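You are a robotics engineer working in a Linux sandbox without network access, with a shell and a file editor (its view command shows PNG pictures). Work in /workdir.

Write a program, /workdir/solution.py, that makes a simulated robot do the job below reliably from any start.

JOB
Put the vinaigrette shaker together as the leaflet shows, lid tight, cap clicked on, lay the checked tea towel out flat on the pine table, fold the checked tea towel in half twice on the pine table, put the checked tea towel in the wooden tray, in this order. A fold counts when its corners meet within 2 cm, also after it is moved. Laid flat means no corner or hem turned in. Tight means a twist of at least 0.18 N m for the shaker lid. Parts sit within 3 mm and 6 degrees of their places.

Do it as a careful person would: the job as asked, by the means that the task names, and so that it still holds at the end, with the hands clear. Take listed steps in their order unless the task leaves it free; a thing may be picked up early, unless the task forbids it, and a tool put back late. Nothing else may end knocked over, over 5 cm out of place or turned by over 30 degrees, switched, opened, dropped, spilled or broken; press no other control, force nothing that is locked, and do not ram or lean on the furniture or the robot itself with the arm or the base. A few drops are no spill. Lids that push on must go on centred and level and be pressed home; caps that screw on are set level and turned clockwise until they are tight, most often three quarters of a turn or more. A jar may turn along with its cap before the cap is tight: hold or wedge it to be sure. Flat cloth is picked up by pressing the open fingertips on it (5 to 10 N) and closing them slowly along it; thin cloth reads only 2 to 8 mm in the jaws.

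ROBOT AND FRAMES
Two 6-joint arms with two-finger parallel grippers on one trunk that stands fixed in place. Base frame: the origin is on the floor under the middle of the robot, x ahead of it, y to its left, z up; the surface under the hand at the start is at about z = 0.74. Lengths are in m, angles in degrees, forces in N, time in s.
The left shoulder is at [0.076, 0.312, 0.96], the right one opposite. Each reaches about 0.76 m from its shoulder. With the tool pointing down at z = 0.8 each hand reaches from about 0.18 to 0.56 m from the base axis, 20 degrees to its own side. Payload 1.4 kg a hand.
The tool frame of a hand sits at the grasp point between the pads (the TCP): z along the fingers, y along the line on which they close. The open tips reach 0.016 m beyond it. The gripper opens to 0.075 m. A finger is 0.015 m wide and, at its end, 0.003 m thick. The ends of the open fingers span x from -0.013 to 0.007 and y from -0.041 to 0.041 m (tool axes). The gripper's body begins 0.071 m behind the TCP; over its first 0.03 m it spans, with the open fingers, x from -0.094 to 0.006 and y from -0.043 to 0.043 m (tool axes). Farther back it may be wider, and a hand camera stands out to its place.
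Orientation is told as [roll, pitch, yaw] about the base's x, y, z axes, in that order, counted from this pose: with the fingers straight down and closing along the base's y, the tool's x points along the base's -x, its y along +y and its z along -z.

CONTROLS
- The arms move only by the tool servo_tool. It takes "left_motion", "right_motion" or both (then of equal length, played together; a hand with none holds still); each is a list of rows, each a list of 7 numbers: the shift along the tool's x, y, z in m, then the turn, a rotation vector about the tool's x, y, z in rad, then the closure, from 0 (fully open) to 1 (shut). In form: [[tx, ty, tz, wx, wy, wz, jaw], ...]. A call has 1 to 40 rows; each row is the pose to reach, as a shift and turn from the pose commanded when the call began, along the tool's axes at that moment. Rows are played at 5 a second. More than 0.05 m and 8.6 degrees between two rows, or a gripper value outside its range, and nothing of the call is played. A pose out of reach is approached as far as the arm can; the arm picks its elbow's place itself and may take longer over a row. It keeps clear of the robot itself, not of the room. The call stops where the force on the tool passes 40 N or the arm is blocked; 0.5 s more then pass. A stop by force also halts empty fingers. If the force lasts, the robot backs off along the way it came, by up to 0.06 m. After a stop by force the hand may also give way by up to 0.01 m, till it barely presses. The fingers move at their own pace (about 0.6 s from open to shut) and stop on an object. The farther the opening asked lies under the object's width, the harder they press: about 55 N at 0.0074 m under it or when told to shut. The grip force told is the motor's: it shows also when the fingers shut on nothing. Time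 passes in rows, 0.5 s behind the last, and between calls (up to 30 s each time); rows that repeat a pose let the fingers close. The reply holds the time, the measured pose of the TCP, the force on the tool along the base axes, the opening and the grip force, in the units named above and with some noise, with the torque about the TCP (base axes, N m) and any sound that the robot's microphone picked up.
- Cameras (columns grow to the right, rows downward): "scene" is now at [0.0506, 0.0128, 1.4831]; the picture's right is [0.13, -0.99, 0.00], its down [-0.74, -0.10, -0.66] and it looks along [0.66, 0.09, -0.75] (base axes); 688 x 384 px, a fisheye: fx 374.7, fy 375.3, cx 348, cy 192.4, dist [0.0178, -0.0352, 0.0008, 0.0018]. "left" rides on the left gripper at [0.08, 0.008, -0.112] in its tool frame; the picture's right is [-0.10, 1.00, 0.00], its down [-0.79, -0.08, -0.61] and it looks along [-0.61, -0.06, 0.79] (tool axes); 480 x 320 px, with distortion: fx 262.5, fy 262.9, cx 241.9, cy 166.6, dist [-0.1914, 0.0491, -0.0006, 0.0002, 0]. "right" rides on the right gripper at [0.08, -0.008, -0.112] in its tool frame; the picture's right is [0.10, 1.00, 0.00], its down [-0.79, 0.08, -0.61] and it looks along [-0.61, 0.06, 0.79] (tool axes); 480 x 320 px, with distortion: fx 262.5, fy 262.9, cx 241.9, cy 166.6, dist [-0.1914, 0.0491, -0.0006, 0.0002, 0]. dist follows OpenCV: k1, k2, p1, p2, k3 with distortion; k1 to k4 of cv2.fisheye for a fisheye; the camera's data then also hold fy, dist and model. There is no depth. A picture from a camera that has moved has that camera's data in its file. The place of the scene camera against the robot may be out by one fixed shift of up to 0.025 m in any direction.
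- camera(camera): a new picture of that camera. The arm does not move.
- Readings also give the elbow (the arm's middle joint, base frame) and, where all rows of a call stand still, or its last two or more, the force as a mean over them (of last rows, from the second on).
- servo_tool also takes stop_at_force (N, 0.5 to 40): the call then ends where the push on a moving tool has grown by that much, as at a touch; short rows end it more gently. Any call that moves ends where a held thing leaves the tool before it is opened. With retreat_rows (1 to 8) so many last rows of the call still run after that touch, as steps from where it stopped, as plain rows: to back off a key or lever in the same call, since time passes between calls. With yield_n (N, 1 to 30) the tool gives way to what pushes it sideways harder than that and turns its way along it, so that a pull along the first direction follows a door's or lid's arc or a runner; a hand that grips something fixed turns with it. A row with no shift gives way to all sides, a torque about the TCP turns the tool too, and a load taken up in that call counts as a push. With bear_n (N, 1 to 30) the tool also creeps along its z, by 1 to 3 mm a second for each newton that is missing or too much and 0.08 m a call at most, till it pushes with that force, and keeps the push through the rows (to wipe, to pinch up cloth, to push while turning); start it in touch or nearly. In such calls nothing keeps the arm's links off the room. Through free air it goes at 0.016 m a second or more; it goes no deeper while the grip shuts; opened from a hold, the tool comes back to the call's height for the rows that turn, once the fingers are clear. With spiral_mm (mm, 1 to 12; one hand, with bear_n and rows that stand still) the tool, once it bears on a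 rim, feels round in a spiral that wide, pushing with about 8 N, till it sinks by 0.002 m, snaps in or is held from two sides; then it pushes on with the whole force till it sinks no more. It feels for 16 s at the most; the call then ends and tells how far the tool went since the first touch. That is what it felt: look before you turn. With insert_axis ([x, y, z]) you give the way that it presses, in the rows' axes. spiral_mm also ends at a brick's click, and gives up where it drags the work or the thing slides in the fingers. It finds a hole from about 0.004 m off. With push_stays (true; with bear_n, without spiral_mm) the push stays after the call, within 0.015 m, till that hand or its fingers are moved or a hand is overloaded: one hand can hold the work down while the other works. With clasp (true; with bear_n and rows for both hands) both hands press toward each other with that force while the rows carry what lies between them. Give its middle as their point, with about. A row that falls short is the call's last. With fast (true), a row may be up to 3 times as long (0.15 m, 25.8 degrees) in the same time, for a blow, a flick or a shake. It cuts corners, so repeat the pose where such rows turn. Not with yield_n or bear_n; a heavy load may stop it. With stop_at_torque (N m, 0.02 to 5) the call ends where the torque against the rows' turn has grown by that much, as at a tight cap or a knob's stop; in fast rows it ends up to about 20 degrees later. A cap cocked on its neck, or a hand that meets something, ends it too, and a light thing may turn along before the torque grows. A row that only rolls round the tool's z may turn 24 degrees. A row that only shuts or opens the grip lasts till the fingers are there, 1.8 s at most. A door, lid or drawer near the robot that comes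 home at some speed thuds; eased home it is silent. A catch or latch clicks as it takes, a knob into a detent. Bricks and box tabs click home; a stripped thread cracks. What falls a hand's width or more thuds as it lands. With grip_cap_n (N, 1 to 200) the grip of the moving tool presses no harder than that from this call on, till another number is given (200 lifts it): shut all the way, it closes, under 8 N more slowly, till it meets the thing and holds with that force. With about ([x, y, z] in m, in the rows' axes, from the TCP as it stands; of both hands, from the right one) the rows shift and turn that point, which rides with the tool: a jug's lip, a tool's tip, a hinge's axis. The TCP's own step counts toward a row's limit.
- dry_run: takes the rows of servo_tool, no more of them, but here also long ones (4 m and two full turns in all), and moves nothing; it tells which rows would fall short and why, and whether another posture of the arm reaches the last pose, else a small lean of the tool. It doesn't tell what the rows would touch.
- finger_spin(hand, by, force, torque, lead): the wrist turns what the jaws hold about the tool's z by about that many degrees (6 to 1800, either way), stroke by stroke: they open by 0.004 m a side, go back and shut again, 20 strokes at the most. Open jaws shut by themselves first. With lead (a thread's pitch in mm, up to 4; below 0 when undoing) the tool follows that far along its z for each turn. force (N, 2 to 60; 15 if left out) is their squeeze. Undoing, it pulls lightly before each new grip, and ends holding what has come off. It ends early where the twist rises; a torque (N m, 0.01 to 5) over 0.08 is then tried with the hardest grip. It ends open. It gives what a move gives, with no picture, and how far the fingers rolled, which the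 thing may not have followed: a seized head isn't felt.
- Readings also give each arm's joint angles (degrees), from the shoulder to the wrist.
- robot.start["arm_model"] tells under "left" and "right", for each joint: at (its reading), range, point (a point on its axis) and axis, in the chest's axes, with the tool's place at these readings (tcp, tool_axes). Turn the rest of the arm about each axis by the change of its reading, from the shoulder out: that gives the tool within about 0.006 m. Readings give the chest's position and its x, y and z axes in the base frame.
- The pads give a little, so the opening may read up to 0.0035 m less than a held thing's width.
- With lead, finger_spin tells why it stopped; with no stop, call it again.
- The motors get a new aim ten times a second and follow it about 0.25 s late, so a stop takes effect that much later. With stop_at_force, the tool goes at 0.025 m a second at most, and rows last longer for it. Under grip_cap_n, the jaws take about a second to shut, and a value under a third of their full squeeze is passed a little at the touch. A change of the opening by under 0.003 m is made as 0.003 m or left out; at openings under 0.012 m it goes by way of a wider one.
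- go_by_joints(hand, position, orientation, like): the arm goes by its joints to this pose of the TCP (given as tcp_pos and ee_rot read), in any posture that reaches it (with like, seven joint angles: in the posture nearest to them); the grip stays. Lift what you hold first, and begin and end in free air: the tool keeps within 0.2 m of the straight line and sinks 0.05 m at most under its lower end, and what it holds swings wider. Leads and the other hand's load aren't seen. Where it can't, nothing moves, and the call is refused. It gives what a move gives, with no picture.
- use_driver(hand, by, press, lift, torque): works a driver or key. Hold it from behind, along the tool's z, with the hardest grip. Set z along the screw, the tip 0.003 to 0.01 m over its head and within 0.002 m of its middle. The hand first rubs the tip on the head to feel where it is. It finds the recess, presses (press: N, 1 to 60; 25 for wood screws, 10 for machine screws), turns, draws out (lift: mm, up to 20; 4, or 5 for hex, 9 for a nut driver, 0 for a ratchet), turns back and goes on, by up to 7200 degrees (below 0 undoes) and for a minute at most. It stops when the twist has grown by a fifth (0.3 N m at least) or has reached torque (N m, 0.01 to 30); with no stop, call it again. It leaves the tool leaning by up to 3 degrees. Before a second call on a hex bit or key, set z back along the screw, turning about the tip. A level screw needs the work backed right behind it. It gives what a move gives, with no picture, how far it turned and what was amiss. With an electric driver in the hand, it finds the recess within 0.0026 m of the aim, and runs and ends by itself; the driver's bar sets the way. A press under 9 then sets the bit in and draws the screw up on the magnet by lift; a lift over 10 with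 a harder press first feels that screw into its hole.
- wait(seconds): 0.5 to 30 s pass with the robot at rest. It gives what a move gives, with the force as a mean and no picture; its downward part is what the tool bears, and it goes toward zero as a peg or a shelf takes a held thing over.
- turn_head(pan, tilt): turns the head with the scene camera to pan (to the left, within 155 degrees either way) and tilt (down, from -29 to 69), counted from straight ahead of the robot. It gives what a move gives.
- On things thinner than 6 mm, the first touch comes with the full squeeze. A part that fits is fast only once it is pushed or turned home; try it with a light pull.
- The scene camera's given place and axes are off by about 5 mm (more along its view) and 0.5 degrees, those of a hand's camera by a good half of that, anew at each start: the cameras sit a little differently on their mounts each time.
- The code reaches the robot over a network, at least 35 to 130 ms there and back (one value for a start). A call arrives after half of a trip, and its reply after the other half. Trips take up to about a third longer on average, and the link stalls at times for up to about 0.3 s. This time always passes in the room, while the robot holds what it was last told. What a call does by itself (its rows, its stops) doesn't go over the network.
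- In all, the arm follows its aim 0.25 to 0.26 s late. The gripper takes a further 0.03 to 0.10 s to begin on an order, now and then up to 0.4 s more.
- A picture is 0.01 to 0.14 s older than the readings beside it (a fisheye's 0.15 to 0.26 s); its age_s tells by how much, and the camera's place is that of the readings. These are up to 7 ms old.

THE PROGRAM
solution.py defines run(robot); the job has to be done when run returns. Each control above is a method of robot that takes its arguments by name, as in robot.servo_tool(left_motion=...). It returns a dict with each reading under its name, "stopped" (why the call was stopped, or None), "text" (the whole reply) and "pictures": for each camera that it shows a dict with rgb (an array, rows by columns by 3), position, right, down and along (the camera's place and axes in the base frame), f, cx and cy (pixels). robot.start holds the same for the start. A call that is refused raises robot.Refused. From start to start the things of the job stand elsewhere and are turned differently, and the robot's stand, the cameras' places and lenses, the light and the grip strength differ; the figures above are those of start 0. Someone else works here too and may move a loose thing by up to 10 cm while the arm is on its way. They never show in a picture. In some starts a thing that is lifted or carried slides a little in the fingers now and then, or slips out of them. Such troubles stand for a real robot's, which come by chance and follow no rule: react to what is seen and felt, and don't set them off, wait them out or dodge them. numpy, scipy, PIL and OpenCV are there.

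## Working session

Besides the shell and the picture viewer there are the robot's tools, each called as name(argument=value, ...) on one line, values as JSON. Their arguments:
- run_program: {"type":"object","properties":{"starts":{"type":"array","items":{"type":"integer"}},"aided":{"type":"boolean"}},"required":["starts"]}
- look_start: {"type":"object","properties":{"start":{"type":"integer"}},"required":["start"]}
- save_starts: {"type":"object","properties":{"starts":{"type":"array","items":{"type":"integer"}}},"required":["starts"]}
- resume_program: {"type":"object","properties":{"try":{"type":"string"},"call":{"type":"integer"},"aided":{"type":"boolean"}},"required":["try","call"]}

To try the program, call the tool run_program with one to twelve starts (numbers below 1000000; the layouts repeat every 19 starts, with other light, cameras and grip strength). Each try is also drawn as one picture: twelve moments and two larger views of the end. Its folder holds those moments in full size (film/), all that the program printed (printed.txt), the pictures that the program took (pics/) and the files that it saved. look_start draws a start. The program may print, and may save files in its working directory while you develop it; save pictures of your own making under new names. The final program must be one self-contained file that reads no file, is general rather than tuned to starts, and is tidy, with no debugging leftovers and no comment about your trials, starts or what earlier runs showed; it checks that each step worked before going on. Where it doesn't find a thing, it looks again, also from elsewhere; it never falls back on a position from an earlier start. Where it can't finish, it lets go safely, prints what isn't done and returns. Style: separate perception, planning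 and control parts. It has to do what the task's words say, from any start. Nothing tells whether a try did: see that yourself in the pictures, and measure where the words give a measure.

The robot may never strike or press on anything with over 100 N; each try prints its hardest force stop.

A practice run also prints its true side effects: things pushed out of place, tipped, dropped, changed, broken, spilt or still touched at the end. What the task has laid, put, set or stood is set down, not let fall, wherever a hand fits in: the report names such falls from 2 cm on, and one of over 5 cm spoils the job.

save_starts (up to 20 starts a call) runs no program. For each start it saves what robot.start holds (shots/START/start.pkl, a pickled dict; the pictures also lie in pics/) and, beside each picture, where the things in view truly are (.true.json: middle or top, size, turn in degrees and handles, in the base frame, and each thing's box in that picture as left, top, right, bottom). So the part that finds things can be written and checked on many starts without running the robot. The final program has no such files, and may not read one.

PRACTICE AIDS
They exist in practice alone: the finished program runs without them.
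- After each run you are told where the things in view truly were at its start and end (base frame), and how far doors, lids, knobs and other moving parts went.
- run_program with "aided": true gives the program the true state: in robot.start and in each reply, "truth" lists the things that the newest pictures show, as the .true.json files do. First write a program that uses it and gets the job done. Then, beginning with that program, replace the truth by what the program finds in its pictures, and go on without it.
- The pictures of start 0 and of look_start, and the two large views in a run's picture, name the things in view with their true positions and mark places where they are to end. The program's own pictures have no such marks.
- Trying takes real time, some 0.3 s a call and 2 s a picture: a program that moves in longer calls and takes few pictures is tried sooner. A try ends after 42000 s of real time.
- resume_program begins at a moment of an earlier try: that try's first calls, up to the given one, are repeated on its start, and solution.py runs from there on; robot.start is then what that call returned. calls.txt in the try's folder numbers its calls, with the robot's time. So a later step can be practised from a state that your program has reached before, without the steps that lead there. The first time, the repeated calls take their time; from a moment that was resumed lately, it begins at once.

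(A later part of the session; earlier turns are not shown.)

View /workdir/view/a.png

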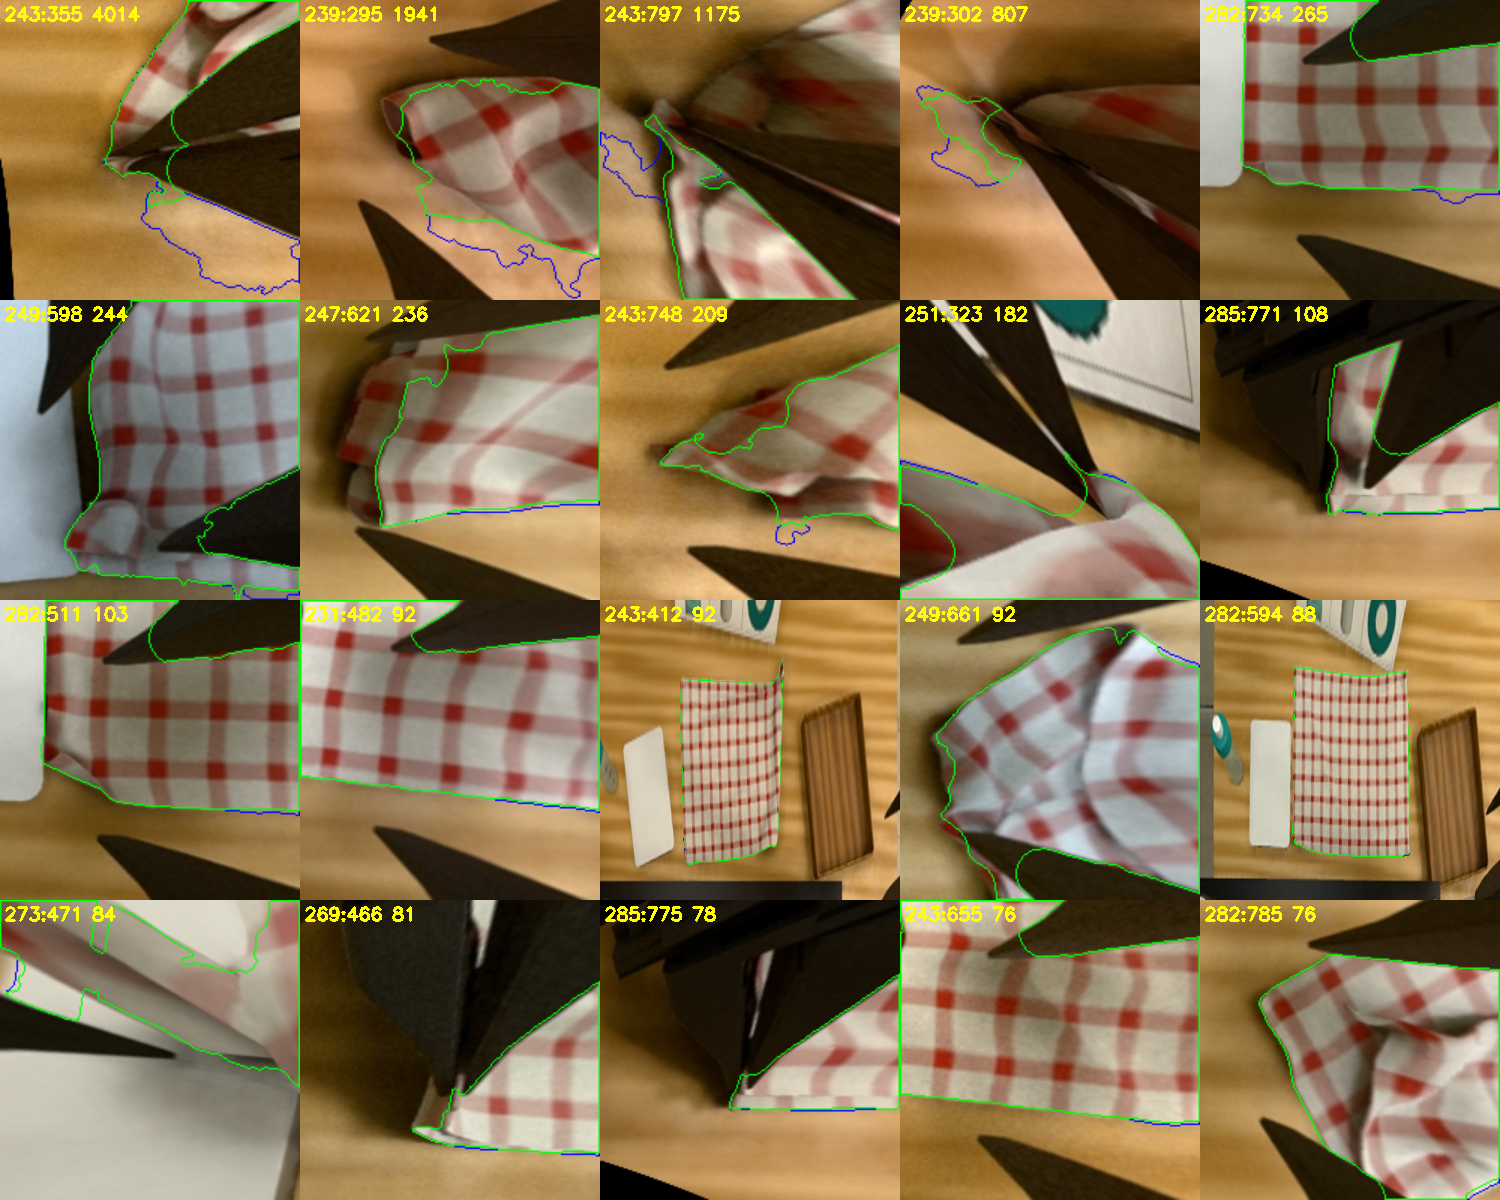

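```bash
cd /workdir/dev; timeout 100 python3 a11.py 139 140 141 2>/dev/null | grep -E "^[0-9]{3} " | cut -c1-260; cat src/40_control.py | sed -n 1,215p; grep -n "def footing" -A8 src/*.py; grep -n "\.pat(" src/*.py
```

```text
218 <17> S18,20,13,25,<88> aB7,8,10,5,<92> bA27,22,26,32,<88> aA29,23,9,<91> S13,21,20,19,<90> aA5,<88>
219 <16> S33,31,31,25,<83> bA53,49,50,43,<75> bA40,39,32,33,<76> bA27,29,27,47,<74> S S51,51,51,50,<73>
220 <16> S<76> aB1000,1,<95>pp<99>FLAT<47> S<26> S28,22,14,13,<82> bA31,30,31,30,<86>
221 <16> S46,14,26,15,<76> S44,11,12,16,<73> S-2,<80> bA24,25,26,24,<86> bB9,6,6,10,<85> bA29,28,28,27,<88>
222 <16> S30,28,30,27,<86> S11,11,10,10,<91> aB12,12,12,12,<90> aB11,12,11,11,<91> aA3,<89> S13,28,14,10,<87>
223 <16> S S88,88,92,92,<79> S70,70,70,70,<71> aA5,<94>pp<97>FLAT
224 <17> S8,34,43,44,<87> bA22,19,16,16,<95>pp<96>pp<95> aB6,15,16,15,<95>pp<97>pp<97> aA7,<92><77> S38,41,15,16,<89>
225 <17> S-202,<88> bA10,<95><96>pp<97>FLAT<27> S<18><14> S<40>
226 <18> S114,106,106,103,<59> S5,<84> aA8,<96><97>pp<98>FLAT
227 <16> S33,6,31,17,<90> aB17,15,16,15,<92> aB13,12,14,13,<91> bA2,<93><19> S<30> S<50><17> S3,<88>
228 <17> S7,27,27,26,<87> aA7,<91> aB25,27,26,26,<89> bA2,<90> S S S S<41>
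229 <17><22><19><20> S<52> S S18,14,15,14,<92> aB34,32,36,38,<89> aB37,43,41,37,<89> aA19,16,15,15,<96><95>pp<97><97>
230 <16> S<47> S1,0,-1,1,1,1,0,<95> aA6,4,6,<96>pp<98>FLAT<26> S<17> S<18> S<54> S S5,<93>pp<96>FLAT<49> S<29> S<42> S<43>
232 <17> S2,2,2,2,1,1000,2,<98>pp<99>FLAT<26> S<34> S S47,64,58,50,63,<78> bA28,28,42,28,28,<84> bB30,40,35,35,40,<94> bA14,<96>pp<98>pp<98> S31,40,
233 <16> S11,2,3,20,3,19,12,13,14,3,<94><99>pp<99>pp<97> aA12,10,13,<97><98><97>pp<98>pp<99> bB13,14,1000,9,10,<90> aA7,<91> S S S<27> S3,<75> S<33> S3,<96>pp<98>FLAT
235 <16> S2,1,2,1,2,3,3,<92> aA<34> S S91,80,97,94,72,58,97,97,<73> S2,<96>pp<98>FLAT<26> S<16> S<25> S<42> S2,<92> aA4,<94>pp<97>FLAT
237 <17> S2,20,30,2,1,2,2,<94> aA4,4,4,<91> aB2,<97>pp<99>FLAT<26> S<16> S<24> S S S<36> S S S<41> S S S<34> S27,27,26,25,21,<64> S6,5,5,6,5,<95>
238 <16> S2,1,3,2,2,3,32,2,<92> aA4,5,4,<98>pp<98>FLAT
240 <16> S<54> S42,32,90,2,12,32,12,28,39,38,2,<80> aA12,10,10,<97>pp<99>FLAT<25> S S28,3,<92> aB1000,1000,1000,1000,7,<92> aA3,<91> aB5,8,1000,8,0,<95><95><95>pp<96>FLAT
242 <16> S27,26,17,14,32,14,33,15,14,14,9,11,<95>pp<99>pp<99> aA30,6,6,<98><99><99>pp<99>FLAT<26><15> S<58> S<52> S<50><50><50> S<54> S S S<45> S S S2,<86>
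244 <17> S<38> S S2,2,3,<98>pp<98>FLAT
245 <18> S1,2,1,0,1,2,2,<97>pp<99>FLAT<27> S<49> aB2,<97>pp<98>FLAT
246 <16> S0,25,25,1,25,25,26,26,25,10,0,<88> aA<18> S S S<37> S3,<92> aB7,8,3,<91> aA4,2,1,<98>pp<99>FLAT<26> S<27> S S43,71,33,35,52,<73> bA46,80,43,36,38,<74>
248 <17> S1,1,1,0,0,1,1,<92> aA16,14,14,<98>pp<98>FLAT<26> S<29><15><15> S<46> S-1,<94>pp<95>FLAT<26> S<36> S32,29,31,29,27,<93>pp<94>
231 <15> S<39> S0,<97>pp<99>FLAT<26> S1000,93,64,93,<44> S2,<96><97>pp<99>FLAT
234 <16> S10,23,30,10,<81> S1,<97><98>pp<99>FLAT<26> S<39> S S36,7,<98>
236 <16> S90,86,86,86,<76> S1000,1000,1000,1000,<30> S42,1000,36,76,<57> S4,<86> aA25,26,26,<95> bB4,<84> S S S<27>
239 <16> S<47> S3,<97><98>pp<98>FLAT
241 <16> S S S<40> S S S<43> S S S<40> S S S<41> S S9,<94> bA23,25,26,<91> bB23,47,1000,44,<79> aA20,21,21,<98>pp<99>p
243 <17> S<32> S S72,72,73,<80> bA46,46,46,<84> bB1,<88> aA21,32,4,<96><96>pp<98>FLAT<26> S<45>
247 <16> S21,2,<88> aA3,<99><99>pp<98>FLAT<26> S<19> S<14><22>
249 <17> S3,<76> bB54,1000,13,119,<54> S2,<72> S2,<85> bA27,27,26,
251 <17> S1,<98>pp<99><99>pp<100>FLAT<54> S<44> S1000,3,<83> aA4,<98>pp<99>FLAT
256 <17> S0,<96>pp<98>FLAT
265 <16> S S68,69,44,<77> bB1,<91> aA28,3,<99><99>pp<98>FLAT
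267 <17> S S53,1000,53,<78> S<36> S S75,59,65,<76> S1,<93><96>pp<98>FLAT


# ======================================================================================
# Control
# ======================================================================================

class Arm:
    """One arm: its calibration, its last reading, and the aim that its servo holds."""

    def __init__(self, name, start):
        self.name = name
        self.side = 1 if name == "left" else -1
        self.chain = Chain(self.side)
        self.errors = np.zeros(9)
        self.read(start)
        self.rated_mount = self.chain.forward(self.q).inverse().then(camera_pose(start["pictures"][name]))
        self.mount = self.rated_mount
        self.trim = np.zeros((2, 6))
        self.gap = self.opening
        self.lose_aim()

    def read(self, reply):
        axes = Rotation.from_euler("xyz", reply[self.name + "_ee_rot"], degrees=True).as_matrix()
        self.q = (np.delete(reply[self.name + "_joint angles"], 2) - (0, 0, 0, 0, 90, 0)) * (-self.side, 1, 1, 1, self.side, -self.side)
        self.refine(Pose(vec(reply[self.name + "_tcp_pos"]), axes @ FINGERS_DOWN))
        self.force = vec(reply.get(self.name + "_mean force", reply[self.name + "_force"]))
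        self.torque = vec(reply[self.name + "_torque"])
        self.opening = reply[self.name + "_opening"]

    def refine(self, reading):
        """The reading of the tool's pose tells the joint angles more finely, unless the wrist is right over the arm's base."""
        q = self.chain.inverse(reading)
        if q is not None and abs(q - self.q).max() < 3:
            self.q = q

    @property
    def pose(self):
        return self.chain.true_pose(self.q, self.errors)

    @property
    def target(self):
        """The pose that the arm was last sent to."""
        return self.chain.true_pose(self.goal, self.errors)

    def joints_for(self, pose):
        return self.chain.reading_for(pose, self.errors)

    def margin(self, pose):
        return self.chain.margin(self.joints_for(pose))

    def outward(self, point):
        """The bearing of a point from this arm's base."""
        return bearing(point - self.chain.base)

    def lead(self, q, course):
        """What the aim has to be ahead by for joints that move the way of `course`."""
        trim = np.where(course > 0, self.trim[0], self.trim[1])
        return course * self.chain.play(q) + abs(course) * trim

    def learn(self, run_in):
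        """After a move through free air, takes in how far the joints really trailed."""
        moved = (run_in * self.course > 0.5) & (abs(self.course) > 0.99)
        miss = np.where(moved, self.aim - self.q - self.lead(self.q, self.course), 0)
        self.trim = np.clip(self.trim + 0.7 * miss * np.array([self.course > 0, self.course < 0]), -2, 2)

    def correct_aim(self):
        """Long moves magnify an error of the aim. A Kalman filter tells it from how the joints trail in free air."""
        miss = self.aim - self.q - self.course * self.chain.play(self.q) - self.chain.deflection(self.q, self.load)
        screws, stray = self.chain.screws(self.aim), norm(self.force + self.load)
        effect = np.linalg.pinv(screws, 0.02)
        doubt = self.doubt + (4 if abs(miss).max() > 5 and stray < 3 else 0.001) * screws @ screws.T
        noise = np.diag((1.3 - 0.7 * abs(self.course) + 0.25 * stray) ** 2)
        gain = doubt @ effect.T @ np.linalg.inv(effect @ doubt @ effect.T + noise)
        if abs(effect @ gain @ miss).max() > 1.2 or abs(miss).max() > 5: trace("aim", self.name, miss.round(1), (effect @ gain @ miss).round(1), round(stray, 1))  #DBG
        self.aim, self.doubt = self.aim - effect @ gain @ miss, doubt - gain @ effect @ doubt

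    def lose_aim(self):
        """The robot has set an aim by itself: it is guessed from the force on the tool."""
        screws = self.chain.screws(self.q)
        self.aim, self.doubt = self.q + self.chain.deflection(self.q, -self.force * (norm(self.force) > 4)), screws @ screws.T
        self.goal, self.course, self.load = self.q.copy(), np.zeros(6), np.zeros(3)


@dataclass
class Step:
    """One row for one arm: joint angles, the opening, and the force that the tool pushes with."""
    q: np.ndarray
    gap: float
    push: np.ndarray


class Rig:
    """Moves the arms to true poses and takes pictures with true camera poses."""

    ROW_SHIFT, ROW_TURN = 0.048, 8.3
    PATIENCE = 1700

    def __init__(self, robot):
        self.robot = robot
        self.left, self.right = self.arms = Arm("left", robot.start), Arm("right", robot.start)
        self.scene_error = np.zeros(6)
        self.sounds, self.time = [], 0.0
        RIG[0] = self  #DBG

    def other(self, arm):
        return self.left if arm is self.right else self.right

    def call(self, name, **arguments):
        try:
            reply = getattr(self.robot, name)(**arguments)
        except self.robot.Refused as refusal:
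            raise Trouble(f"a call was refused: {refusal}") from refusal
        self.time = reply["time"]
        for arm in self.arms:
            arm.read(reply)
        self.sounds += [line for line in reply["text"].splitlines() if line.startswith("heard")]
        return reply

    def has_time(self, seconds=0):
        return self.time + seconds < self.PATIENCE

    def look(self, arm=None):
        """A picture by this arm's camera, or by the scene camera."""
        name = arm.name if arm else "scene"
        picture = self.robot.camera(camera=name)["pictures"][name]
        if arm is None:
            return View(picture, corrected(camera_pose(picture), self.scene_error))
        arm.refine(camera_pose(picture).then(arm.rated_mount.inverse()))
        return View(picture, arm.pose.then(arm.mount), arm.q, arm.pose)

    def play(self, tracks, hold=2, free=True, **options):
        """Plays tracks of equal length, {arm: [Step]}. Tells whether a stop asked for in `options` came."""
        for arm, steps in tracks.items():
            arm.trim *= math.exp(-abs(steps[-1].q - arm.goal).max() / 45)
        rows = self._refined({arm: self._rows(arm, steps + steps[-1:] * hold) for arm, steps in tracks.items()})
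        count = len(next(iter(rows.values()))) - 1
        for first in range(0, count, 40):
            batch = {arm: track[first:first + 41] for arm, track in rows.items()}
            motions = {arm.name + "_motion": self._relative(arm, track) for arm, track in batch.items()}
            reply = self.call("servo_tool", **motions, **options)
            for arm, track in batch.items():
                arm.aim, arm.course, step = track[-1]
                arm.goal, arm.gap, arm.load = step.q, step.gap, step.push
            if self._ended_early(reply, batch, options):
                return True
            for arm, track in batch.items():
                if "bear_n" in options:
                    arm.lose_aim()
                elif free:
                    arm.correct_aim()
                    if hold and first + 40 >= count and not arm.load.any() and norm(arm.force) < 4:
                        arm.learn(arm.goal - track[max(len(track) - hold - 5, 0)][2].q)
        return False

    @staticmethod
    def _ended_early(reply, arms, options=()):
        """Whether a stop that was asked for came. Any other early end is a trouble."""
        stopped = reply["stopped"]
        if stopped or "out of reach" in reply["text"]:
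            for arm in arms:
                arm.lose_aim()
        if max(map(float, re.findall(r"short by ([\d.]+) m", reply["text"])), default=0) > 0.012:
            raise Trouble("the arm fell short of its way")
        if stopped and "left the tool" in stopped:
            raise Dropped(stopped)
        if stopped and not {"stop_at_force", "stop_at_torque"} & set(options):
            raise Trouble(f"the arm was stopped: {stopped}")
        return bool(stopped)

    @staticmethod
    def _rows(arm, steps):
        """The aims that make the soft, sticky joints pass through the steps."""
        rows, course, last = [(arm.aim, arm.course, Step(arm.goal, arm.gap, arm.load))], arm.course, arm.goal
        for step in steps:
            course = np.clip(course + (step.q - last) / 0.06, -1, 1)
            last = step.q
            aim = step.q + arm.lead(step.q, course) + arm.chain.deflection(step.q, step.push)
            rows.append((np.clip(aim, Chain.LOW + 0.5, Chain.HIGH - 0.5), course, step))
        return rows

    def _refined(self, rows):
        """Splits rows that are too long for the servo."""
        parts = 1
        for arm, track in rows.items():
            poses = [arm.chain.forward(row[0]) for row in track]
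            sizes = [max(norm(b.p - a.p) / self.ROW_SHIFT, norm(rotvec_of(a.R.T @ b.R)) / self.ROW_TURN)
                     for a, b in zip(poses, poses[1:])]
            parts = np.maximum(parts, np.ceil(sizes)).astype(int)
        return {arm: track[:1] + [(a[0] + (b[0] - a[0]) * k / n, b[1], b[2])
                                  for a, b, n in zip(track, track[1:], parts) for k in range(1, n + 1)]
                for arm, track in rows.items()}

    def _relative(self, arm, track):
        origin = arm.chain.forward(track[0][0]).inverse()
        rows = []
        for aim, _, step in track[1:]:
            pose = origin.then(arm.chain.forward(aim))
            closure = min(max(1 - step.gap / WIDEST, 0), 1)
            rows.append(vec(pose.p, np.radians(rotvec_of(pose.R)), closure).tolist())
        return rows

    def follow(self, routes, pace=0.03, gap=None, push=None, least=1, **options):
        """Takes the arms together along {arm: [Pose]}, by their joints from pose to pose."""
        knots = {}
        for arm, poses in routes.items():
            usable = {0: arm.goal, **{k: q for k, q in enumerate(map(arm.joints_for, poses), 1) if arm.chain.margin(q) >= 0}}
            if len(poses) not in usable:
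                raise Trouble(f"a pose is out of the {arm.name} arm's reach")
            knots[arm] = np.array([np.interp(range(len(poses) + 1), list(usable), column) for column in zip(*usable.values())]).T
        lengths = np.max([[self._length(arm, a, b, pace) for a, b in zip(q, q[1:])]
                          for arm, q in knots.items()], axis=0)
        marks = np.r_[0, np.cumsum(lengths + 1e-6)]
        count = max(least, math.ceil(marks[-1]) + (marks[-1] > 2))
        shares = np.arange(1, count + 1) / count
        places = marks[-1] * (shares - 0.06 * np.sin(2 * np.pi * shares))
src/32_cloth_planning.py:169:def footing(layout, point, margin=0.008):
src/32_cloth_planning.py-170-    """The point on the table, or on the board where that lies within a margin."""
src/32_cloth_planning.py-171-    return at_height(point, TABLE + BOARD_HEIGHT * (layout.board.distance(point) < margin))
src/32_cloth_planning.py-172-
src/32_cloth_planning.py-173-
src/32_cloth_planning.py-174-def plan_pinch(arms, arm, point, yaws, room, gap):
src/32_cloth_planning.py-175-    """A pose with both fingertips level on a point, at one of the yaws, a list of (cost, yaw); or None."""
src/32_cloth_planning.py-176-    options, point = [], footing(room.layout, point)
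src/32_cloth_planning.py-177-    for (cost, yaw), pitch in itertools.product(yaws, (0, 8, -8, 16, -16, 24, -24, 32, -32, 40, -40)):
src/60_towel.py:478:            self.pat({near: sheet.corner(self.BACK, near.side), far: sheet.corner(self.AWAY, far.side)}, far)
```

```bash
cd /workdir/dev; cat > e9.py <<'E'
from ed import *
sub('32_cloth_planning.py','''def plan_stroke(arms, arm, corner, room, gap):
    """The poses of fingertips that start on the cloth and turn a raised corner outward and down; or None."""''','''def plan_stroke(arms, arm, corner, room, gap, low):
    """The poses of fingertips that start on the cloth and turn a raised corner outward and down, on an arc or `low`; or None."""''')
sub('32_cloth_planning.py','''            return [pose.shifted(footing(room.layout, corner.tip + corner.inward * inside, 0.02 if height else 0.008)
''','''            arc = [(inside, min(height, 0.003) if low else height) for inside, height in arc]
            return [pose.shifted(footing(room.layout, corner.tip + corner.inward * inside, 0.02 if height > 0.003 else 0.008)
''')
sub('60_towel.py','''    def pat(self, corners, puller=None):
        """Turns {arm: Corner} down. The fingers stay off the cloth on their way, as they would drag it along.

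        A `puller` then draws its corner outward while the other hand keeps pressing.
        """
        strokes = {arm: stroke for arm, corner in corners.items() if (stroke := plan_stroke(self.rig.arms, arm, corner, self.room, 0.008))}
        if not strokes:
''','''    def pat(self, corners, puller, holder=None):
        """Turns {arm: Corner} down. The fingers stay off the cloth on their way, as they would drag it along, unless a `holder` pins it.

        The `puller` then draws its corner outward while the other hand keeps pressing.
        """
        strokes = {arm: stroke for arm, corner in corners.items()
                   if (stroke := plan_stroke(self.rig.arms, arm, corner, self.room, 0.008, low=bool(holder)))}
        if not strokes.keys() - {holder}:
''')
sub('60_towel.py','''        self.rig.follow({arm: [pose.raised(max(sags[arm], -0.002)) for pose in stroke[1:-1]] for arm, stroke in strokes.items()}, pace=0.008)
        self.press({arm: stroke[-1] for arm, stroke in strokes.items()}, 7)
        if puller and len(strokes) > 1:
''','''        self.rig.follow({arm: [pose.raised(max(sags[arm], -0.002)) for pose in stroke[1:-1]]
                         for arm, stroke in strokes.items() if arm is not holder}, pace=0.008, free=not holder)
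        self.press({arm: stroke[0 if arm is holder else -1] for arm, stroke in strokes.items()}, 7)
        if len(strokes) > 1:
''')
sub('60_towel.py','''    def draw_into_place(self, sheet):''','''    def brush(self, sheet):
        """Strokes the bluntest corner outward, close over the cloth, while the other hand holds the opposite one down."""
        along, across = max(Sheet.CORNERS, key=sheet.bluntness)
        arm, holder = self.rig.arms[::across]
        self.pat({arm: sheet.corner(along, across), holder: sheet.corner(-along, -across)}, arm if along == self.AWAY else holder, holder)

    def draw_into_place(self, sheet):''')
sub('60_towel.py','''    def spread(self, anew):''','''    def next_touch(self, sheet, touches):
        """What may bring the sheet to lie flat in its place, after these touches have not; or None."""
        if len(touches) >= self.TOUCHES:
            return None
        if not self.in_place(sheet):
            return None if touches[-2:] == [self.draw_into_place] * 2 else self.draw_into_place
        return None if touches[-1:] == [self.brush] else self.brush if touches[-1:] == [self.smooth] else self.smooth

    def spread(self, anew):''')
sub('60_towel.py','[None] * 4 * anew','[None] * self.TOUCHES * anew')
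sub('60_towel.py','INSET, PULL, TRAILING = 0.02, 3, 45','INSET, PULL, TRAILING, TOUCHES = 0.02, 3, 45, 5')
sub('60_towel.py','touches[-1:] == [self.smooth] and sheet','touches[-1:] in ([self.smooth], [self.brush]) and sheet')
sub('60_towel.py','''            touch = sheet and (self.smooth if self.in_place(sheet) else self.draw_into_place)
            try:
                if touch and touches[-2:] != [touch] * 2 and len(touches) < 4:
''','''            try:
                if touch := sheet and self.next_touch(sheet, touches):
''')
sub('60_towel.py','passes < (6 if sheet else 3)','passes < (4 if sheet else 3)')
sub('26_cloth.py','''    def raggedness(self):
        """How far the outline falls short of the rectangle at most, at a side or at a corner."""
        corners = np.array(list(itertools.product((-0.5, 0.5), repeat=2))) * self.size
        return max(-(abs(self.rim) - self.size / 2).max(1).min(), cKDTree(self.rim).query(corners)[0].max())
''','''    def bluntness(self, sides):
        """How far the outline falls short of the corner that lies to these sides."""
        return norm(self.rim - self.size / 2 * sides).min()

    def raggedness(self):
        """How far the outline falls short of the rectangle at most, at a side or at a corner."""
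        return max(-(abs(self.rim) - self.size / 2).max(1).min(), *map(self.bluntness, self.CORNERS))
''')
sub('26_cloth.py','''measured on the weave of its top layer."""
''','''measured on the weave of its top layer."""

    CORNERS = tuple(itertools.product((-1, 1), repeat=2))
''')
E
python3 e9.py; python3 - <<'E'
import glob,re
for d in sorted(glob.glob('/workdir/runs/14[014]_*')):
    T=open(d+'/trace.txt').read().splitlines(); last=None; o=[]
    for l in T:
        if '] checked' in l and ' max ' in l: last=l
        if '] corners [' in l and last: o.append(f"{l.split()[-1]}->{last.split()[-1]}")
    if o: print(d[-12:],*o)
rows=[]
for d in sorted(glob.glob('/workdir/runs/14[014]_*')):
    sp=None; tk=[]
    for l in open(d+'/trace.txt'):
        w=l.split()
        if len(w)>4 and w[1]=='stretched': sp=float(w[4]); tk=[]
        if len(w)>4 and w[1]=='landed' and 'tuck' in w: tk.append(int(float(w[w.index('tuck')+1])))
        if len(w)>4 and w[1]=='laid' and tk: rows.append((sp,min(tk),float(w[4]))); tk=[]
print(' '.join(f'{a*1000:.0f}:{b}/{c*100:.0f}' for a,b,c in sorted(rows)[:50]))
E
```

```text
140_start230 24->20
140_start232 19->22 21->26
140_start233 21->25
140_start235 19->17 29->19
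140_start238 20->16 12->11
140_start244 16->16 13->13
140_start245 13->16 7->19 16->29
140_start246 6->28
140_start248 25->73
141_start231 18->17
141_start234 14->13
141_start239 11->26 6->20
141_start243 8->36
141_start247 10->13
141_start256 14->22 12->15
141_start265 6->19 3->17
141_start267 11->26
144_start269 10->14 6->11
144_start272 8->17 16->15
144_start275 5->10 7->7
144_start276 11->14 16->18
144_start277 13->13 9->9
144_start279 78->29
144_start280 14->14 9->14
144_start284 13->13 8->15
144_start286 18->21
362:36/64 375:1/88 391:2/85 400:2/72 404:86/76 407:10/81 421:72/80 422:79/75 422:4/86 424:3/75 430:46/84 431:27/93 432:9/90 432:2/80 432:1/93 432:4/84 435:33/68 436:4/96 437:-1/94 440:2/96 441:7/98 442:30/94 443:0/97 443:2/90 444:25/95 444:5/93 445:13/54 445:23/79 445:16/97 446:3/99 446:3/92 447:19/97 448:23/91 448:9/94 448:21/64 448:2/88 449:59/76 449:0/95 449:4/94 450:13/98 450:10/97 451:0/92 451:1/97 452:4/96 452:3/97 453:0/96 454:3/92 454:2/94 454:20/98 455:53/78
```

```bash
cd /workdir/dev; cat > e9.py <<'E'
from ed import *
sub('60_towel.py','(1 if self.rig.has_time(900) else 1.25 if self.rig.has_time(300) else 3)','(1 if self.rig.has_time(1800) else 1.2 if self.rig.has_time(600) else 3)')
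sub('60_towel.py','gaps.max() / 0.0185','gaps.max() / 0.017')
sub('40_control.py','PATIENCE = 1700','PATIENCE = 4300')
E
python3 e9.py; python3 build.py final; python3 lint.py; awk 'length>140 {print FNR": "$0}' ../solution.py; sed -n 1,75p ../solution.py; cat src/50_job.py
```

```text
unused play {'pose'}
once ['MORPH_TOPHAT', 'CHAIN_APPROX_NONE', 'INTER_LINEAR', 'BORDER_CONSTANT', 'RETR_EXTERNAL', 'MORPH_ELLIPSE']
self once []
3875 lines; long 11
1226:         self.corners = [replace(corner, sound=self._sound(corner)) for corner in corners_of(self.contour) if self.shows(corner.tip[None])[0]]
1750:     for (cost, grasp), point in itertools.product(fallen_grasps(arm, part, room, range(-40, 41, 10), 0)[:3], points[np.argsort(costs)][:60:6]):
1992:     corners = sorted(cloth.corners, key=lambda corner: (not corner.sound, corner.angle > 105, abs(corner.angle - 90) if corner.sound else -corner.tip[0]))
2036:     pose = plan_pinch(arms, arm, station.point + onward, [(abs(turn) / 8, station.yaw + turn) for turn in (0, 15, -15, 30, -30)], room, 0.05)
2120:     costs = abs(cross2(spots, unit(course)) - (0.27 * norm(size)) ** 2 * math.radians(turn) / norm(course)) / 0.015 - spots @ unit(course) / 0.04
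2692:         self.parts[goal.kind] = resting(part if goal.fallen else part_at(goal.kind, part.middle), at_height(part.middle, goal.surface()[:, 2].min()))
3237:         station = self.grips[arm].station(self.place.at(along, arm.side * span / 2, TABLE + height), self.place.yaw - arm.side * (90 - trailing))
3327:         for (ahead, height), (arm, end) in itertools.product(laying(self.DROP, abs(first - start) + manner.ahead, 0.018)[:-1], ends.items()):
3385:             spot = next((spot for spot in spots if self.layout.board.distance(np.array([sheet.at(*spot), self.place.at(*spot)])).min() > 0.025), spots[-1])
3387:             poses[arm], shifts[arm] = plan_pinch(self.rig.arms, arm, point, any_yaw(arm, point), self.room, 0.008), self.place.at(*spot) - point
3775:             self.rig.straight({right: right.pose.shifted(way * step)}, pace=0.005, least=2, push={right: push}, free=False, stop_at_force=15)
"""Assembles the vinaigrette shaker, then lays out, folds and puts away the tea towel.

The file has five parts: geometry, perception (pictures to things), planning (things to
poses), control (poses to calls on the robot) and the job itself. Lengths are in metres,
angles in degrees, and poses are true ones: the readings are corrected by a calibration
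that the robot makes at the start.
"""
import contextlib
import functools
import itertools
import math
import re
from dataclasses import dataclass, replace

import cv2
import numpy as np
from scipy import ndimage
from scipy.optimize import least_squares
from scipy.spatial import ConvexHull, cKDTree
from scipy.spatial.transform import Rotation

TABLE = 0.74
UP = np.array([0.0, 0.0, 1.0])


class Trouble(Exception):
    """A step of the job did not work out."""


class Dropped(Trouble):
    """What a hand held has left it."""


class Untidy(Trouble):
    """The towel lies so that it has to be laid out anew."""


class GaveUp(Exception):
    """A step has been tried for as long as makes sense."""


# ======================================================================================
# Geometry
# ======================================================================================

def vec(*parts):
    return np.hstack(parts).astype(float)


def norm(v):
    return np.linalg.norm(v, axis=-1)


def unit(v):
    return v / np.maximum(norm(v), 1e-12)[..., None]


def heading(angle):
    """The level unit vector at this angle from the base's x."""
    return vec(math.cos(math.radians(angle)), math.sin(math.radians(angle)), 0)


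def bearing(v):
    return math.degrees(math.atan2(v[1], v[0]))


def wrap(angle, period=360):
    return (angle + period / 2) % period - period / 2


def angle_between(a, b):
    return math.degrees(math.acos(np.clip(unit(a) @ unit(b), -1, 1)))


def at_height(point, z):


# ======================================================================================
# The job
# ======================================================================================

SETBACKS = Trouble, ArithmeticError, AttributeError, LookupError, TypeError, ValueError


def report(trouble):
    print(f"Setback: {trouble}.")
    trace("TROUBLE", round(RIG[0].time), str(trouble)[:50], [f.name for f in traceback.extract_tb(trouble.__traceback__)[2:5]], level=0); isinstance(trouble, Trouble) or trace(traceback.format_exc())  #DBG


def park(rig, *arms):
    rig.follow({arm: [parking(arm)] for arm in arms or rig.arms}, pace=0.04, gap=WIDEST)


def withdraw(rig):
    """Opens the hands, takes them up and parks them, from wherever a trouble has left them."""
    for arm in sorted(rig.arms, key=lambda arm: -arm.pose.p[2]):
        for _ in range(3):
            with contextlib.suppress(Trouble):
                if norm(arm.pose.p - parking(arm).p) > 0.03 or arm.gap < WIDEST:
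                    rig.grip([arm], WIDEST)
                    rig.travel(arm, parking(arm))
                break


def calibrate(rig):
    """Calibrates arms and cameras. Returns the table's layout and the views of the board."""
    park(rig)
    rig.call("turn_head", pan=0, tilt=58)
    overview = rig.look()
    board, tray = find_board(overview), find_tray(overview)
    if board is None or tray is None:
        raise Trouble("the board or the tray is not to be seen")
    fit = Calibration(rig.arms, board, tray)
    fit.add(None, overview, fit.BOARD, fit.TRAY)
    tours = {rig.right: [(pose, fit.TRAY) for pose in tray_viewpoints(rig.right, tray)], rig.left: []}
    for arm, tour in tours.items():
        for pose, slab in tour + [(pose, fit.BOARD) for pose in board_viewpoints(arm, board)]:
            rig.follow({arm: [pose]}, hold=3)
            fit.add(arm, rig.look(arm), slab)
        park(rig, arm)
    fit.solve((40, 25, 12, 6), [fit.BOARD])
    fit.solve((16, 10, 6, 3, 3), [fit.BOARD, fit.TRAY])
    trace("calibrated", fit.x.round(1), [fit.support(arm) for arm in (None, *rig.arms)])  #DBG
    keep("fit", rig.arms, board, tray)  #DBG
    rig.scene_error = fit.scene_error(fit.x)
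    for arm in rig.arms:
        arm.errors, arm.mount = fit.errors(arm, fit.x), fit.mount(arm, fit.x)
    for shot in fit.shots:
        shot.view.pose = fit.camera(shot.arm, shot.view, fit.x)
    layout = Layout(overview, fit.slab(fit.BOARD, fit.x), fit.slab(fit.TRAY, fit.x))
    return layout, [shot.view for shot in fit.shots if fit.BOARD in shot.cues]
```

```bash
cd /workdir/dev; grep -n "def play" -A12 src/10_geometry.py; cat > e9.py <<'E'
from ed import *
sub('26_cloth.py',"for corner in corners_of(self.contour) if self.shows(corner.tip[None])[0]]","for corner in corners_of(self.contour)\n                        if self.shows(corner.tip[None])[0]]")
sub('30_planning.py',"    for (cost, grasp), point in itertools.product(fallen_grasps(arm, part, room, range(-40, 41, 10), 0)[:3], points[np.argsort(costs)][:60:6]):","    grasps = fallen_grasps(arm, part, room, range(-40, 41, 10), 0)[:3]\n    for (cost, grasp), point in itertools.product(grasps, points[np.argsort(costs)][:60:6]):")
sub('32_cloth_planning.py',"corner.angle > 105, abs(corner.angle - 90)","corner.angle > 105,\n                                                        abs(corner.angle - 90)")
sub('32_cloth_planning.py',"    pose = plan_pinch(arms, arm, station.point + onward, [(abs(turn) / 8, station.yaw + turn) for turn in (0, 15, -15, 30, -30)], room, 0.05)","    yaws = [(abs(turn) / 8, station.yaw + turn) for turn in (0, 15, -15, 30, -30)]\n    pose = plan_pinch(arms, arm, station.point + onward, yaws, room, 0.05)")
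sub('32_cloth_planning.py',"    costs = abs(cross2(spots, unit(course)) - (0.27 * norm(size)) ** 2 * math.radians(turn) / norm(course)) / 0.015 - spots @ unit(course) / 0.04","    lever = (0.27 * norm(size)) ** 2 * math.radians(turn) / norm(course)\n    costs = abs(cross2(spots, unit(course)) - lever) / 0.015 - spots @ unit(course) / 0.04")
sub('52_shaker.py',"else part_at(goal.kind, part.middle), at_height(part.middle, goal.surface()[:, 2].min()))","else part_at(goal.kind, part.middle),\n                                        at_height(part.middle, goal.surface()[:, 2].min()))")
sub('60_towel.py',"        station = self.grips[arm].station(self.place.at(along, arm.side * span / 2, TABLE + height), self.place.yaw - arm.side * (90 - trailing))","        point = self.place.at(along, arm.side * span / 2, TABLE + height)\n        station = self.grips[arm].station(point, self.place.yaw - arm.side * (90 - trailing))")
sub('60_towel.py',"        for (ahead, height), (arm, end) in itertools.product(laying(self.DROP, abs(first - start) + manner.ahead, 0.018)[:-1], ends.items()):","        course = laying(self.DROP, abs(first - start) + manner.ahead, 0.018)[:-1]\n        for (ahead, height), (arm, end) in itertools.product(course, ends.items()):")
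sub('60_towel.py',"""            spot = next((spot for spot in spots if self.layout.board.distance(np.array([sheet.at(*spot), self.place.at(*spot)])).min() > 0.025), spots[-1])
            point = sheet.at(*spot)
            poses[arm], shifts[arm] = plan_pinch(self.rig.arms, arm, point, any_yaw(arm, point), self.room, 0.008), self.place.at(*spot) - point
""","""            ways = np.array([(sheet.at(*spot), self.place.at(*spot)) for spot in spots])
            point, goal = next((way for way in ways if self.layout.board.distance(way).min() > 0.025), ways[-1])
            poses[arm], shifts[arm] = plan_pinch(self.rig.arms, arm, point, any_yaw(arm, point), self.room, 0.008), goal - point
""")
sub('64_stow.py',"least=2, push={right: push}, free=False, stop_at_force=15)","least=2, push={right: push},\n                              free=False, stop_at_force=15)")
sub('60_towel.py',"""sheet.raggedness() < 0.014:
                return sheet
""","""sheet.raggedness() < 0.014:
                print(f"The towel lies flat: its outline is within {1000 * sheet.raggedness():.0f} mm of a rectangle.")
                return sheet
""")
sub('70_run.py','print(f"Next: {stage}.")','print(f"At {rig.time:.0f} s: {stage}.")')
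E
python3 e9.py; cat > g15.py <<'E'
from fake import *
g=vars(sol_dev); exec(open('y0.py').read(),g)
for run,cp in (('144_start282','laid388'),('144_start285','laid381'),('144_start285','laid470'),('144_start282','laid620')):
    rig=FakeRig(run,cp); layout,parts=rig.extra[:2]; j=Spreader(rig,layout,parts.values()); sol_dev.PARTS[0]=parts
    rig.view=[v for v in rig.L['views'] if v.fisheye and v.call<=rig.L['states'][cp][0]][-1]; sol_dev.TRUTH.update(rig.view.truth); rig.room=j.room
    s=j.full_sheet(j.survey()); print(run,cp,[mm(s.bluntness(c)) for c in s.CORNERS],[getattr(j.next_touch(s,t),'__name__',None) for t in ([],[j.smooth],[j.smooth,j.brush],[None]*5,[j.draw_into_place]*2)])
    j.brush(s); park(rig); j.smooth(s); park(rig); j.draw_into_place(s); print(rig.rows)
    for c in s.CORNERS[2:]:
        park(rig); s.bluntness=lambda k:k==c; j.brush(s)
E
python3 build.py z6.py; timeout 200 python3 g15.py 2>&1 | tail -12 | cut -c1-200;  (timeout 100 python3 g11.py z6.py 2>&1 | tail -5 | cut -c1-200 ; timeout 100 python3 g14.py z6.py 2>&1 | tail -3| cut -c1-200) 
```

```text
232:    def play(self, q):
233-        """How far each joint trails its aim by friction. The shoulder's grows with its load."""
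234-        pose, points, axes = self.frames(q)
235-        lever = np.cross(points[[2, 3, 5]] - points[1], -UP) @ axes[1]
236-        load = abs(lever @ (10.8, 7.1, 13.0))
237-        return vec(0.42, 0.33 + 0.11 * load, 0.88, 0.85, 0.7, 0.8)
144_start282 laid388 [3, 21, 4, 5] ['smooth', 'brush', None, None, 'smooth']
343
144_start285 laid381 [29, 5, 3, 3] ['smooth', 'brush', None, None, 'smooth']
344
144_start285 laid470 [32, 6, 4, 8] ['smooth', 'brush', None, None, 'smooth']
345
144_start282 laid620 [2, 16, 4, 5] ['smooth', 'brush', None, None, 'smooth']
  close right [ 0.582 -0.382  0.761] 0.005 [ 0.608 -0.284  0.856] snug 0.019
  close right [ 0.585 -0.386  0.761] 0.003 [ 0.612 -0.288  0.862] snug 0.021
326
  close right [ 0.582 -0.382  0.761] 0.005 [ 0.608 -0.284  0.856] snug 0.019
  close right [ 0.585 -0.386  0.761] 0.003 [ 0.612 -0.288  0.862] snug 0.021
Traceback (most recent call last):
  File "/workdir/dev/g11.py", line 6, in <module>
    t=j.layout.tray; x,y,_=t.at(0,0.33); sl=Slab(vec(x,y),t.yaw-90,QUARTERED); print(j.take_crease(sl)); j.draw_in(); j.leave_crease()
                                                                                                         ~~~~~~~~~^^
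TypeError: Stower.draw_in() missing 1 required positional argument: 'bite'
141_start234 Folding(sense=1, phase=array([0.014, 0.036])) [np.int64(2), np.int64(3), np.int64(0), np.int64(1)]
141_start243 Folding(sense=-1, phase=array([0.014, 0.036])) [np.int64(2), np.int64(3), np.int64(0), np.int64(1)]
140_start240 Folding(sense=-1, phase=array([0.026, 0.024])) [np.int64(0), np.int64(1), np.int64(2), np.int64(3)]
```

```bash
cd /workdir/dev; sed -i '234s/pose, points, axes/_, points, axes/' src/10_geometry.py; sed -i 's/j.draw_in()/j.draw_in(0.008)/' g11.py; python3 build.py z6.py; timeout 100 python3 g11.py z6.py 2>&1 | tail -22 | cut -c1-160; cat lint.py; cat env.py | head -20; cat build.py; python3 build.py final; python3 lint.py; python3 - <<'E'
import symtable,builtins,importlib.util
src=open('/workdir/solution.py').read(); g={}; exec(compile(src,'s','exec'),g) if 0 else None
spec=importlib.util.spec_from_file_location('solution','/workdir/solution.py'); m=importlib.util.module_from_spec(spec); import sys; sys.modules['solution']=m; spec.loader.exec_module(m)
def walk(t):
    for s in t.get_symbols():
        if s.is_global() and s.is_referenced() and not hasattr(m,s.get_name()) and not hasattr(builtins,s.get_name()): print('UNDEF',t.get_name(),s.get_name())
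    for c in t.get_children(): walk(c)
walk(symtable.symtable(src,'s','exec')); print('ok')
E
grep -c "" ../solution.py; grep -n -i "trace\|truth\|DBG\|spy(" ../solution.py; grep -h "#DBG" src/*.py | grep -E "look\(|wait|setdefault| = " | cut -c1-150
```

```text
the folded towel does not slide into place
  close right [ 0.357 -0.236  0.774] 0.002 [ 0.444 -0.348  0.77 ] snug 0.001
  close right [ 0.357 -0.236  0.771] 0.001 [ 0.444 -0.348  0.77 ] snug 0.002
  close right [ 0.357 -0.236  0.771] 0.001 [ 0.444 -0.348  0.77 ] snug 0.002
  close right [ 0.356 -0.234  0.771] 0.002 [ 0.432 -0.348  0.77 ] snug 0.001
[0] shut 0.004 [[2 -4] [1 -6] [-1 -10]] z [1 10 5 1] max 11
0.02318757315669543
lay the towel out flat
[0] board [1, -58] 0
[0] board [1, -58] 0
[0] board [1, -58] 0
[0] board [1, -58] 0
[0] TROUBLE 1440 the board does not slide into place ['move_board']
gave up the towel does not come to lie flat
import ast,builtins,re,collections,build
s=build.source(False); t=ast.parse(s); names=set(dir(builtins))
for n in ast.walk(t):
    if isinstance(n,(ast.Import,ast.ImportFrom)): names|={a.asname or a.name for a in n.names}
for n in t.body:
    if isinstance(n,(ast.FunctionDef,ast.ClassDef)): names.add(n.name)
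    elif isinstance(n,ast.Assign): names|={x.id for x in ast.walk(n) if isinstance(x,ast.Name) and isinstance(x.ctx,ast.Store)}
tops=[f for n in t.body for f in ([n] if isinstance(n,ast.FunctionDef) else n.body if isinstance(n,ast.ClassDef) else []) if isinstance(f,ast.FunctionDef)]
for f in tops:
    st={x.id for x in ast.walk(f) if isinstance(x,ast.Name) and not isinstance(x.ctx,ast.Load)}|{a.arg for a in ast.walk(f) if isinstance(a,ast.arg)}|{x.name for x in ast.walk(f) if isinstance(x,(ast.FunctionDef,ast.ExceptHandler)) and x is not f}
    ld={x.id for x in ast.walk(f) if isinstance(x,ast.Name) and isinstance(x.ctx,ast.Load)}
    if ld-st-names: print('undefined',f.name,ld-st-names)
    if st-ld-{'_','self',None}: print('unused',f.name,st-ld-{'_','self',None})
w=collections.Counter(re.findall(r'\w+',s))
print('once',[n for n in {f.name for f in tops}|names-set(dir(builtins))|set(re.findall(r'\b[A-Z_]{4,}\b',s)) if w[n]==1])
print('self once',[a for a in set(re.findall(r'(?:self|rig|layout)\.(\w+)',s)) if w[a]==1])
print(len(s.split('\n')),'lines; long',sum(len(l)>140 for l in s.split('\n')))
import sys; sys.path.insert(0,'/workdir/dev')
import build, mont, glob, json
open('/tmp/sol_dev.py','w').write(build.source(True)); sys.path.insert(0,'/tmp')
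from sol_dev import *
import sol_dev
def show(ims,cols=2,scale=1.0,out='/workdir/view/a.png'): mont.mont([np.ascontiguousarray(i) for i in ims],out,cols,scale)
"""build.py final | build.py EXPERIMENT.py [try checkpoint]"""
import sys, glob, pickle, zlib, base64
def source(debug):
    s = ''.join(open(f).read() for f in sorted(glob.glob('/workdir/dev/src/*.py')))
    if debug: return s + open('/workdir/dev/dbg.py').read()
    return ''.join(l for l in s.splitlines(True) if '#DBG' not in l)
if __name__ == '__main__':
    if sys.argv[1] == 'final': s = source(False)
    else:
        s = source(True)
        if len(sys.argv) > 2:
            blobs = {}
            for item in sys.argv[2:]:
                run, name = item.split(':'); run = glob.glob(f'/workdir/runs/{run}*')[0]; log = pickle.load(open(f'{run}/log.pkl', 'rb')); st = log['states'][name]
                first = log.get('call0', 0); t = [c[2]['time'] for c in log['calls'][:st[0] - first] if 'time' in c[2]][-1]
                blobs[t] = base64.b64encode(zlib.compress(pickle.dumps(st))); print('resume', run.split('/')[-1], 'call', st[0], 't', t)
            s += f'\nBLOBS = {blobs!r}\n'
        s += '\n' + open(sys.argv[1]).read() + '\ndef run(robot): debug_run(robot, body)\n'
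    compile(s, 'solution.py', 'exec'); open('/workdir/solution.py', 'w').write(s)
once ['INTER_LINEAR', 'BORDER_CONSTANT', 'MORPH_TOPHAT', 'RETR_EXTERNAL', 'CHAIN_APPROX_NONE', 'MORPH_ELLIPSE']
self once []
3885 lines; long 0
UNDEF top box
UNDEF top corner
UNDEF top self
UNDEF top self
UNDEF top weaves
UNDEF top seeds
UNDEF top seed
ok
3884
        RIG[0] = self  #DBG
        z0 = arm.pose.p[2]  #DBG
        log = {arm: [] for arm in arms}  #DBG
                trace("stretched", span, wanted, self.span(), tension, towel_truth(self.rig.look() and None))  #DBG
    PARTS[0] = shaker.parts  #DBG
    rig.look(); trace("shaker", round(rig.time), truths("lid", "cap"), level=0); shaker.parts.setdefault(SHAKER, standing(SHAKER, vec(0.4, 0.6, TABLE)
```

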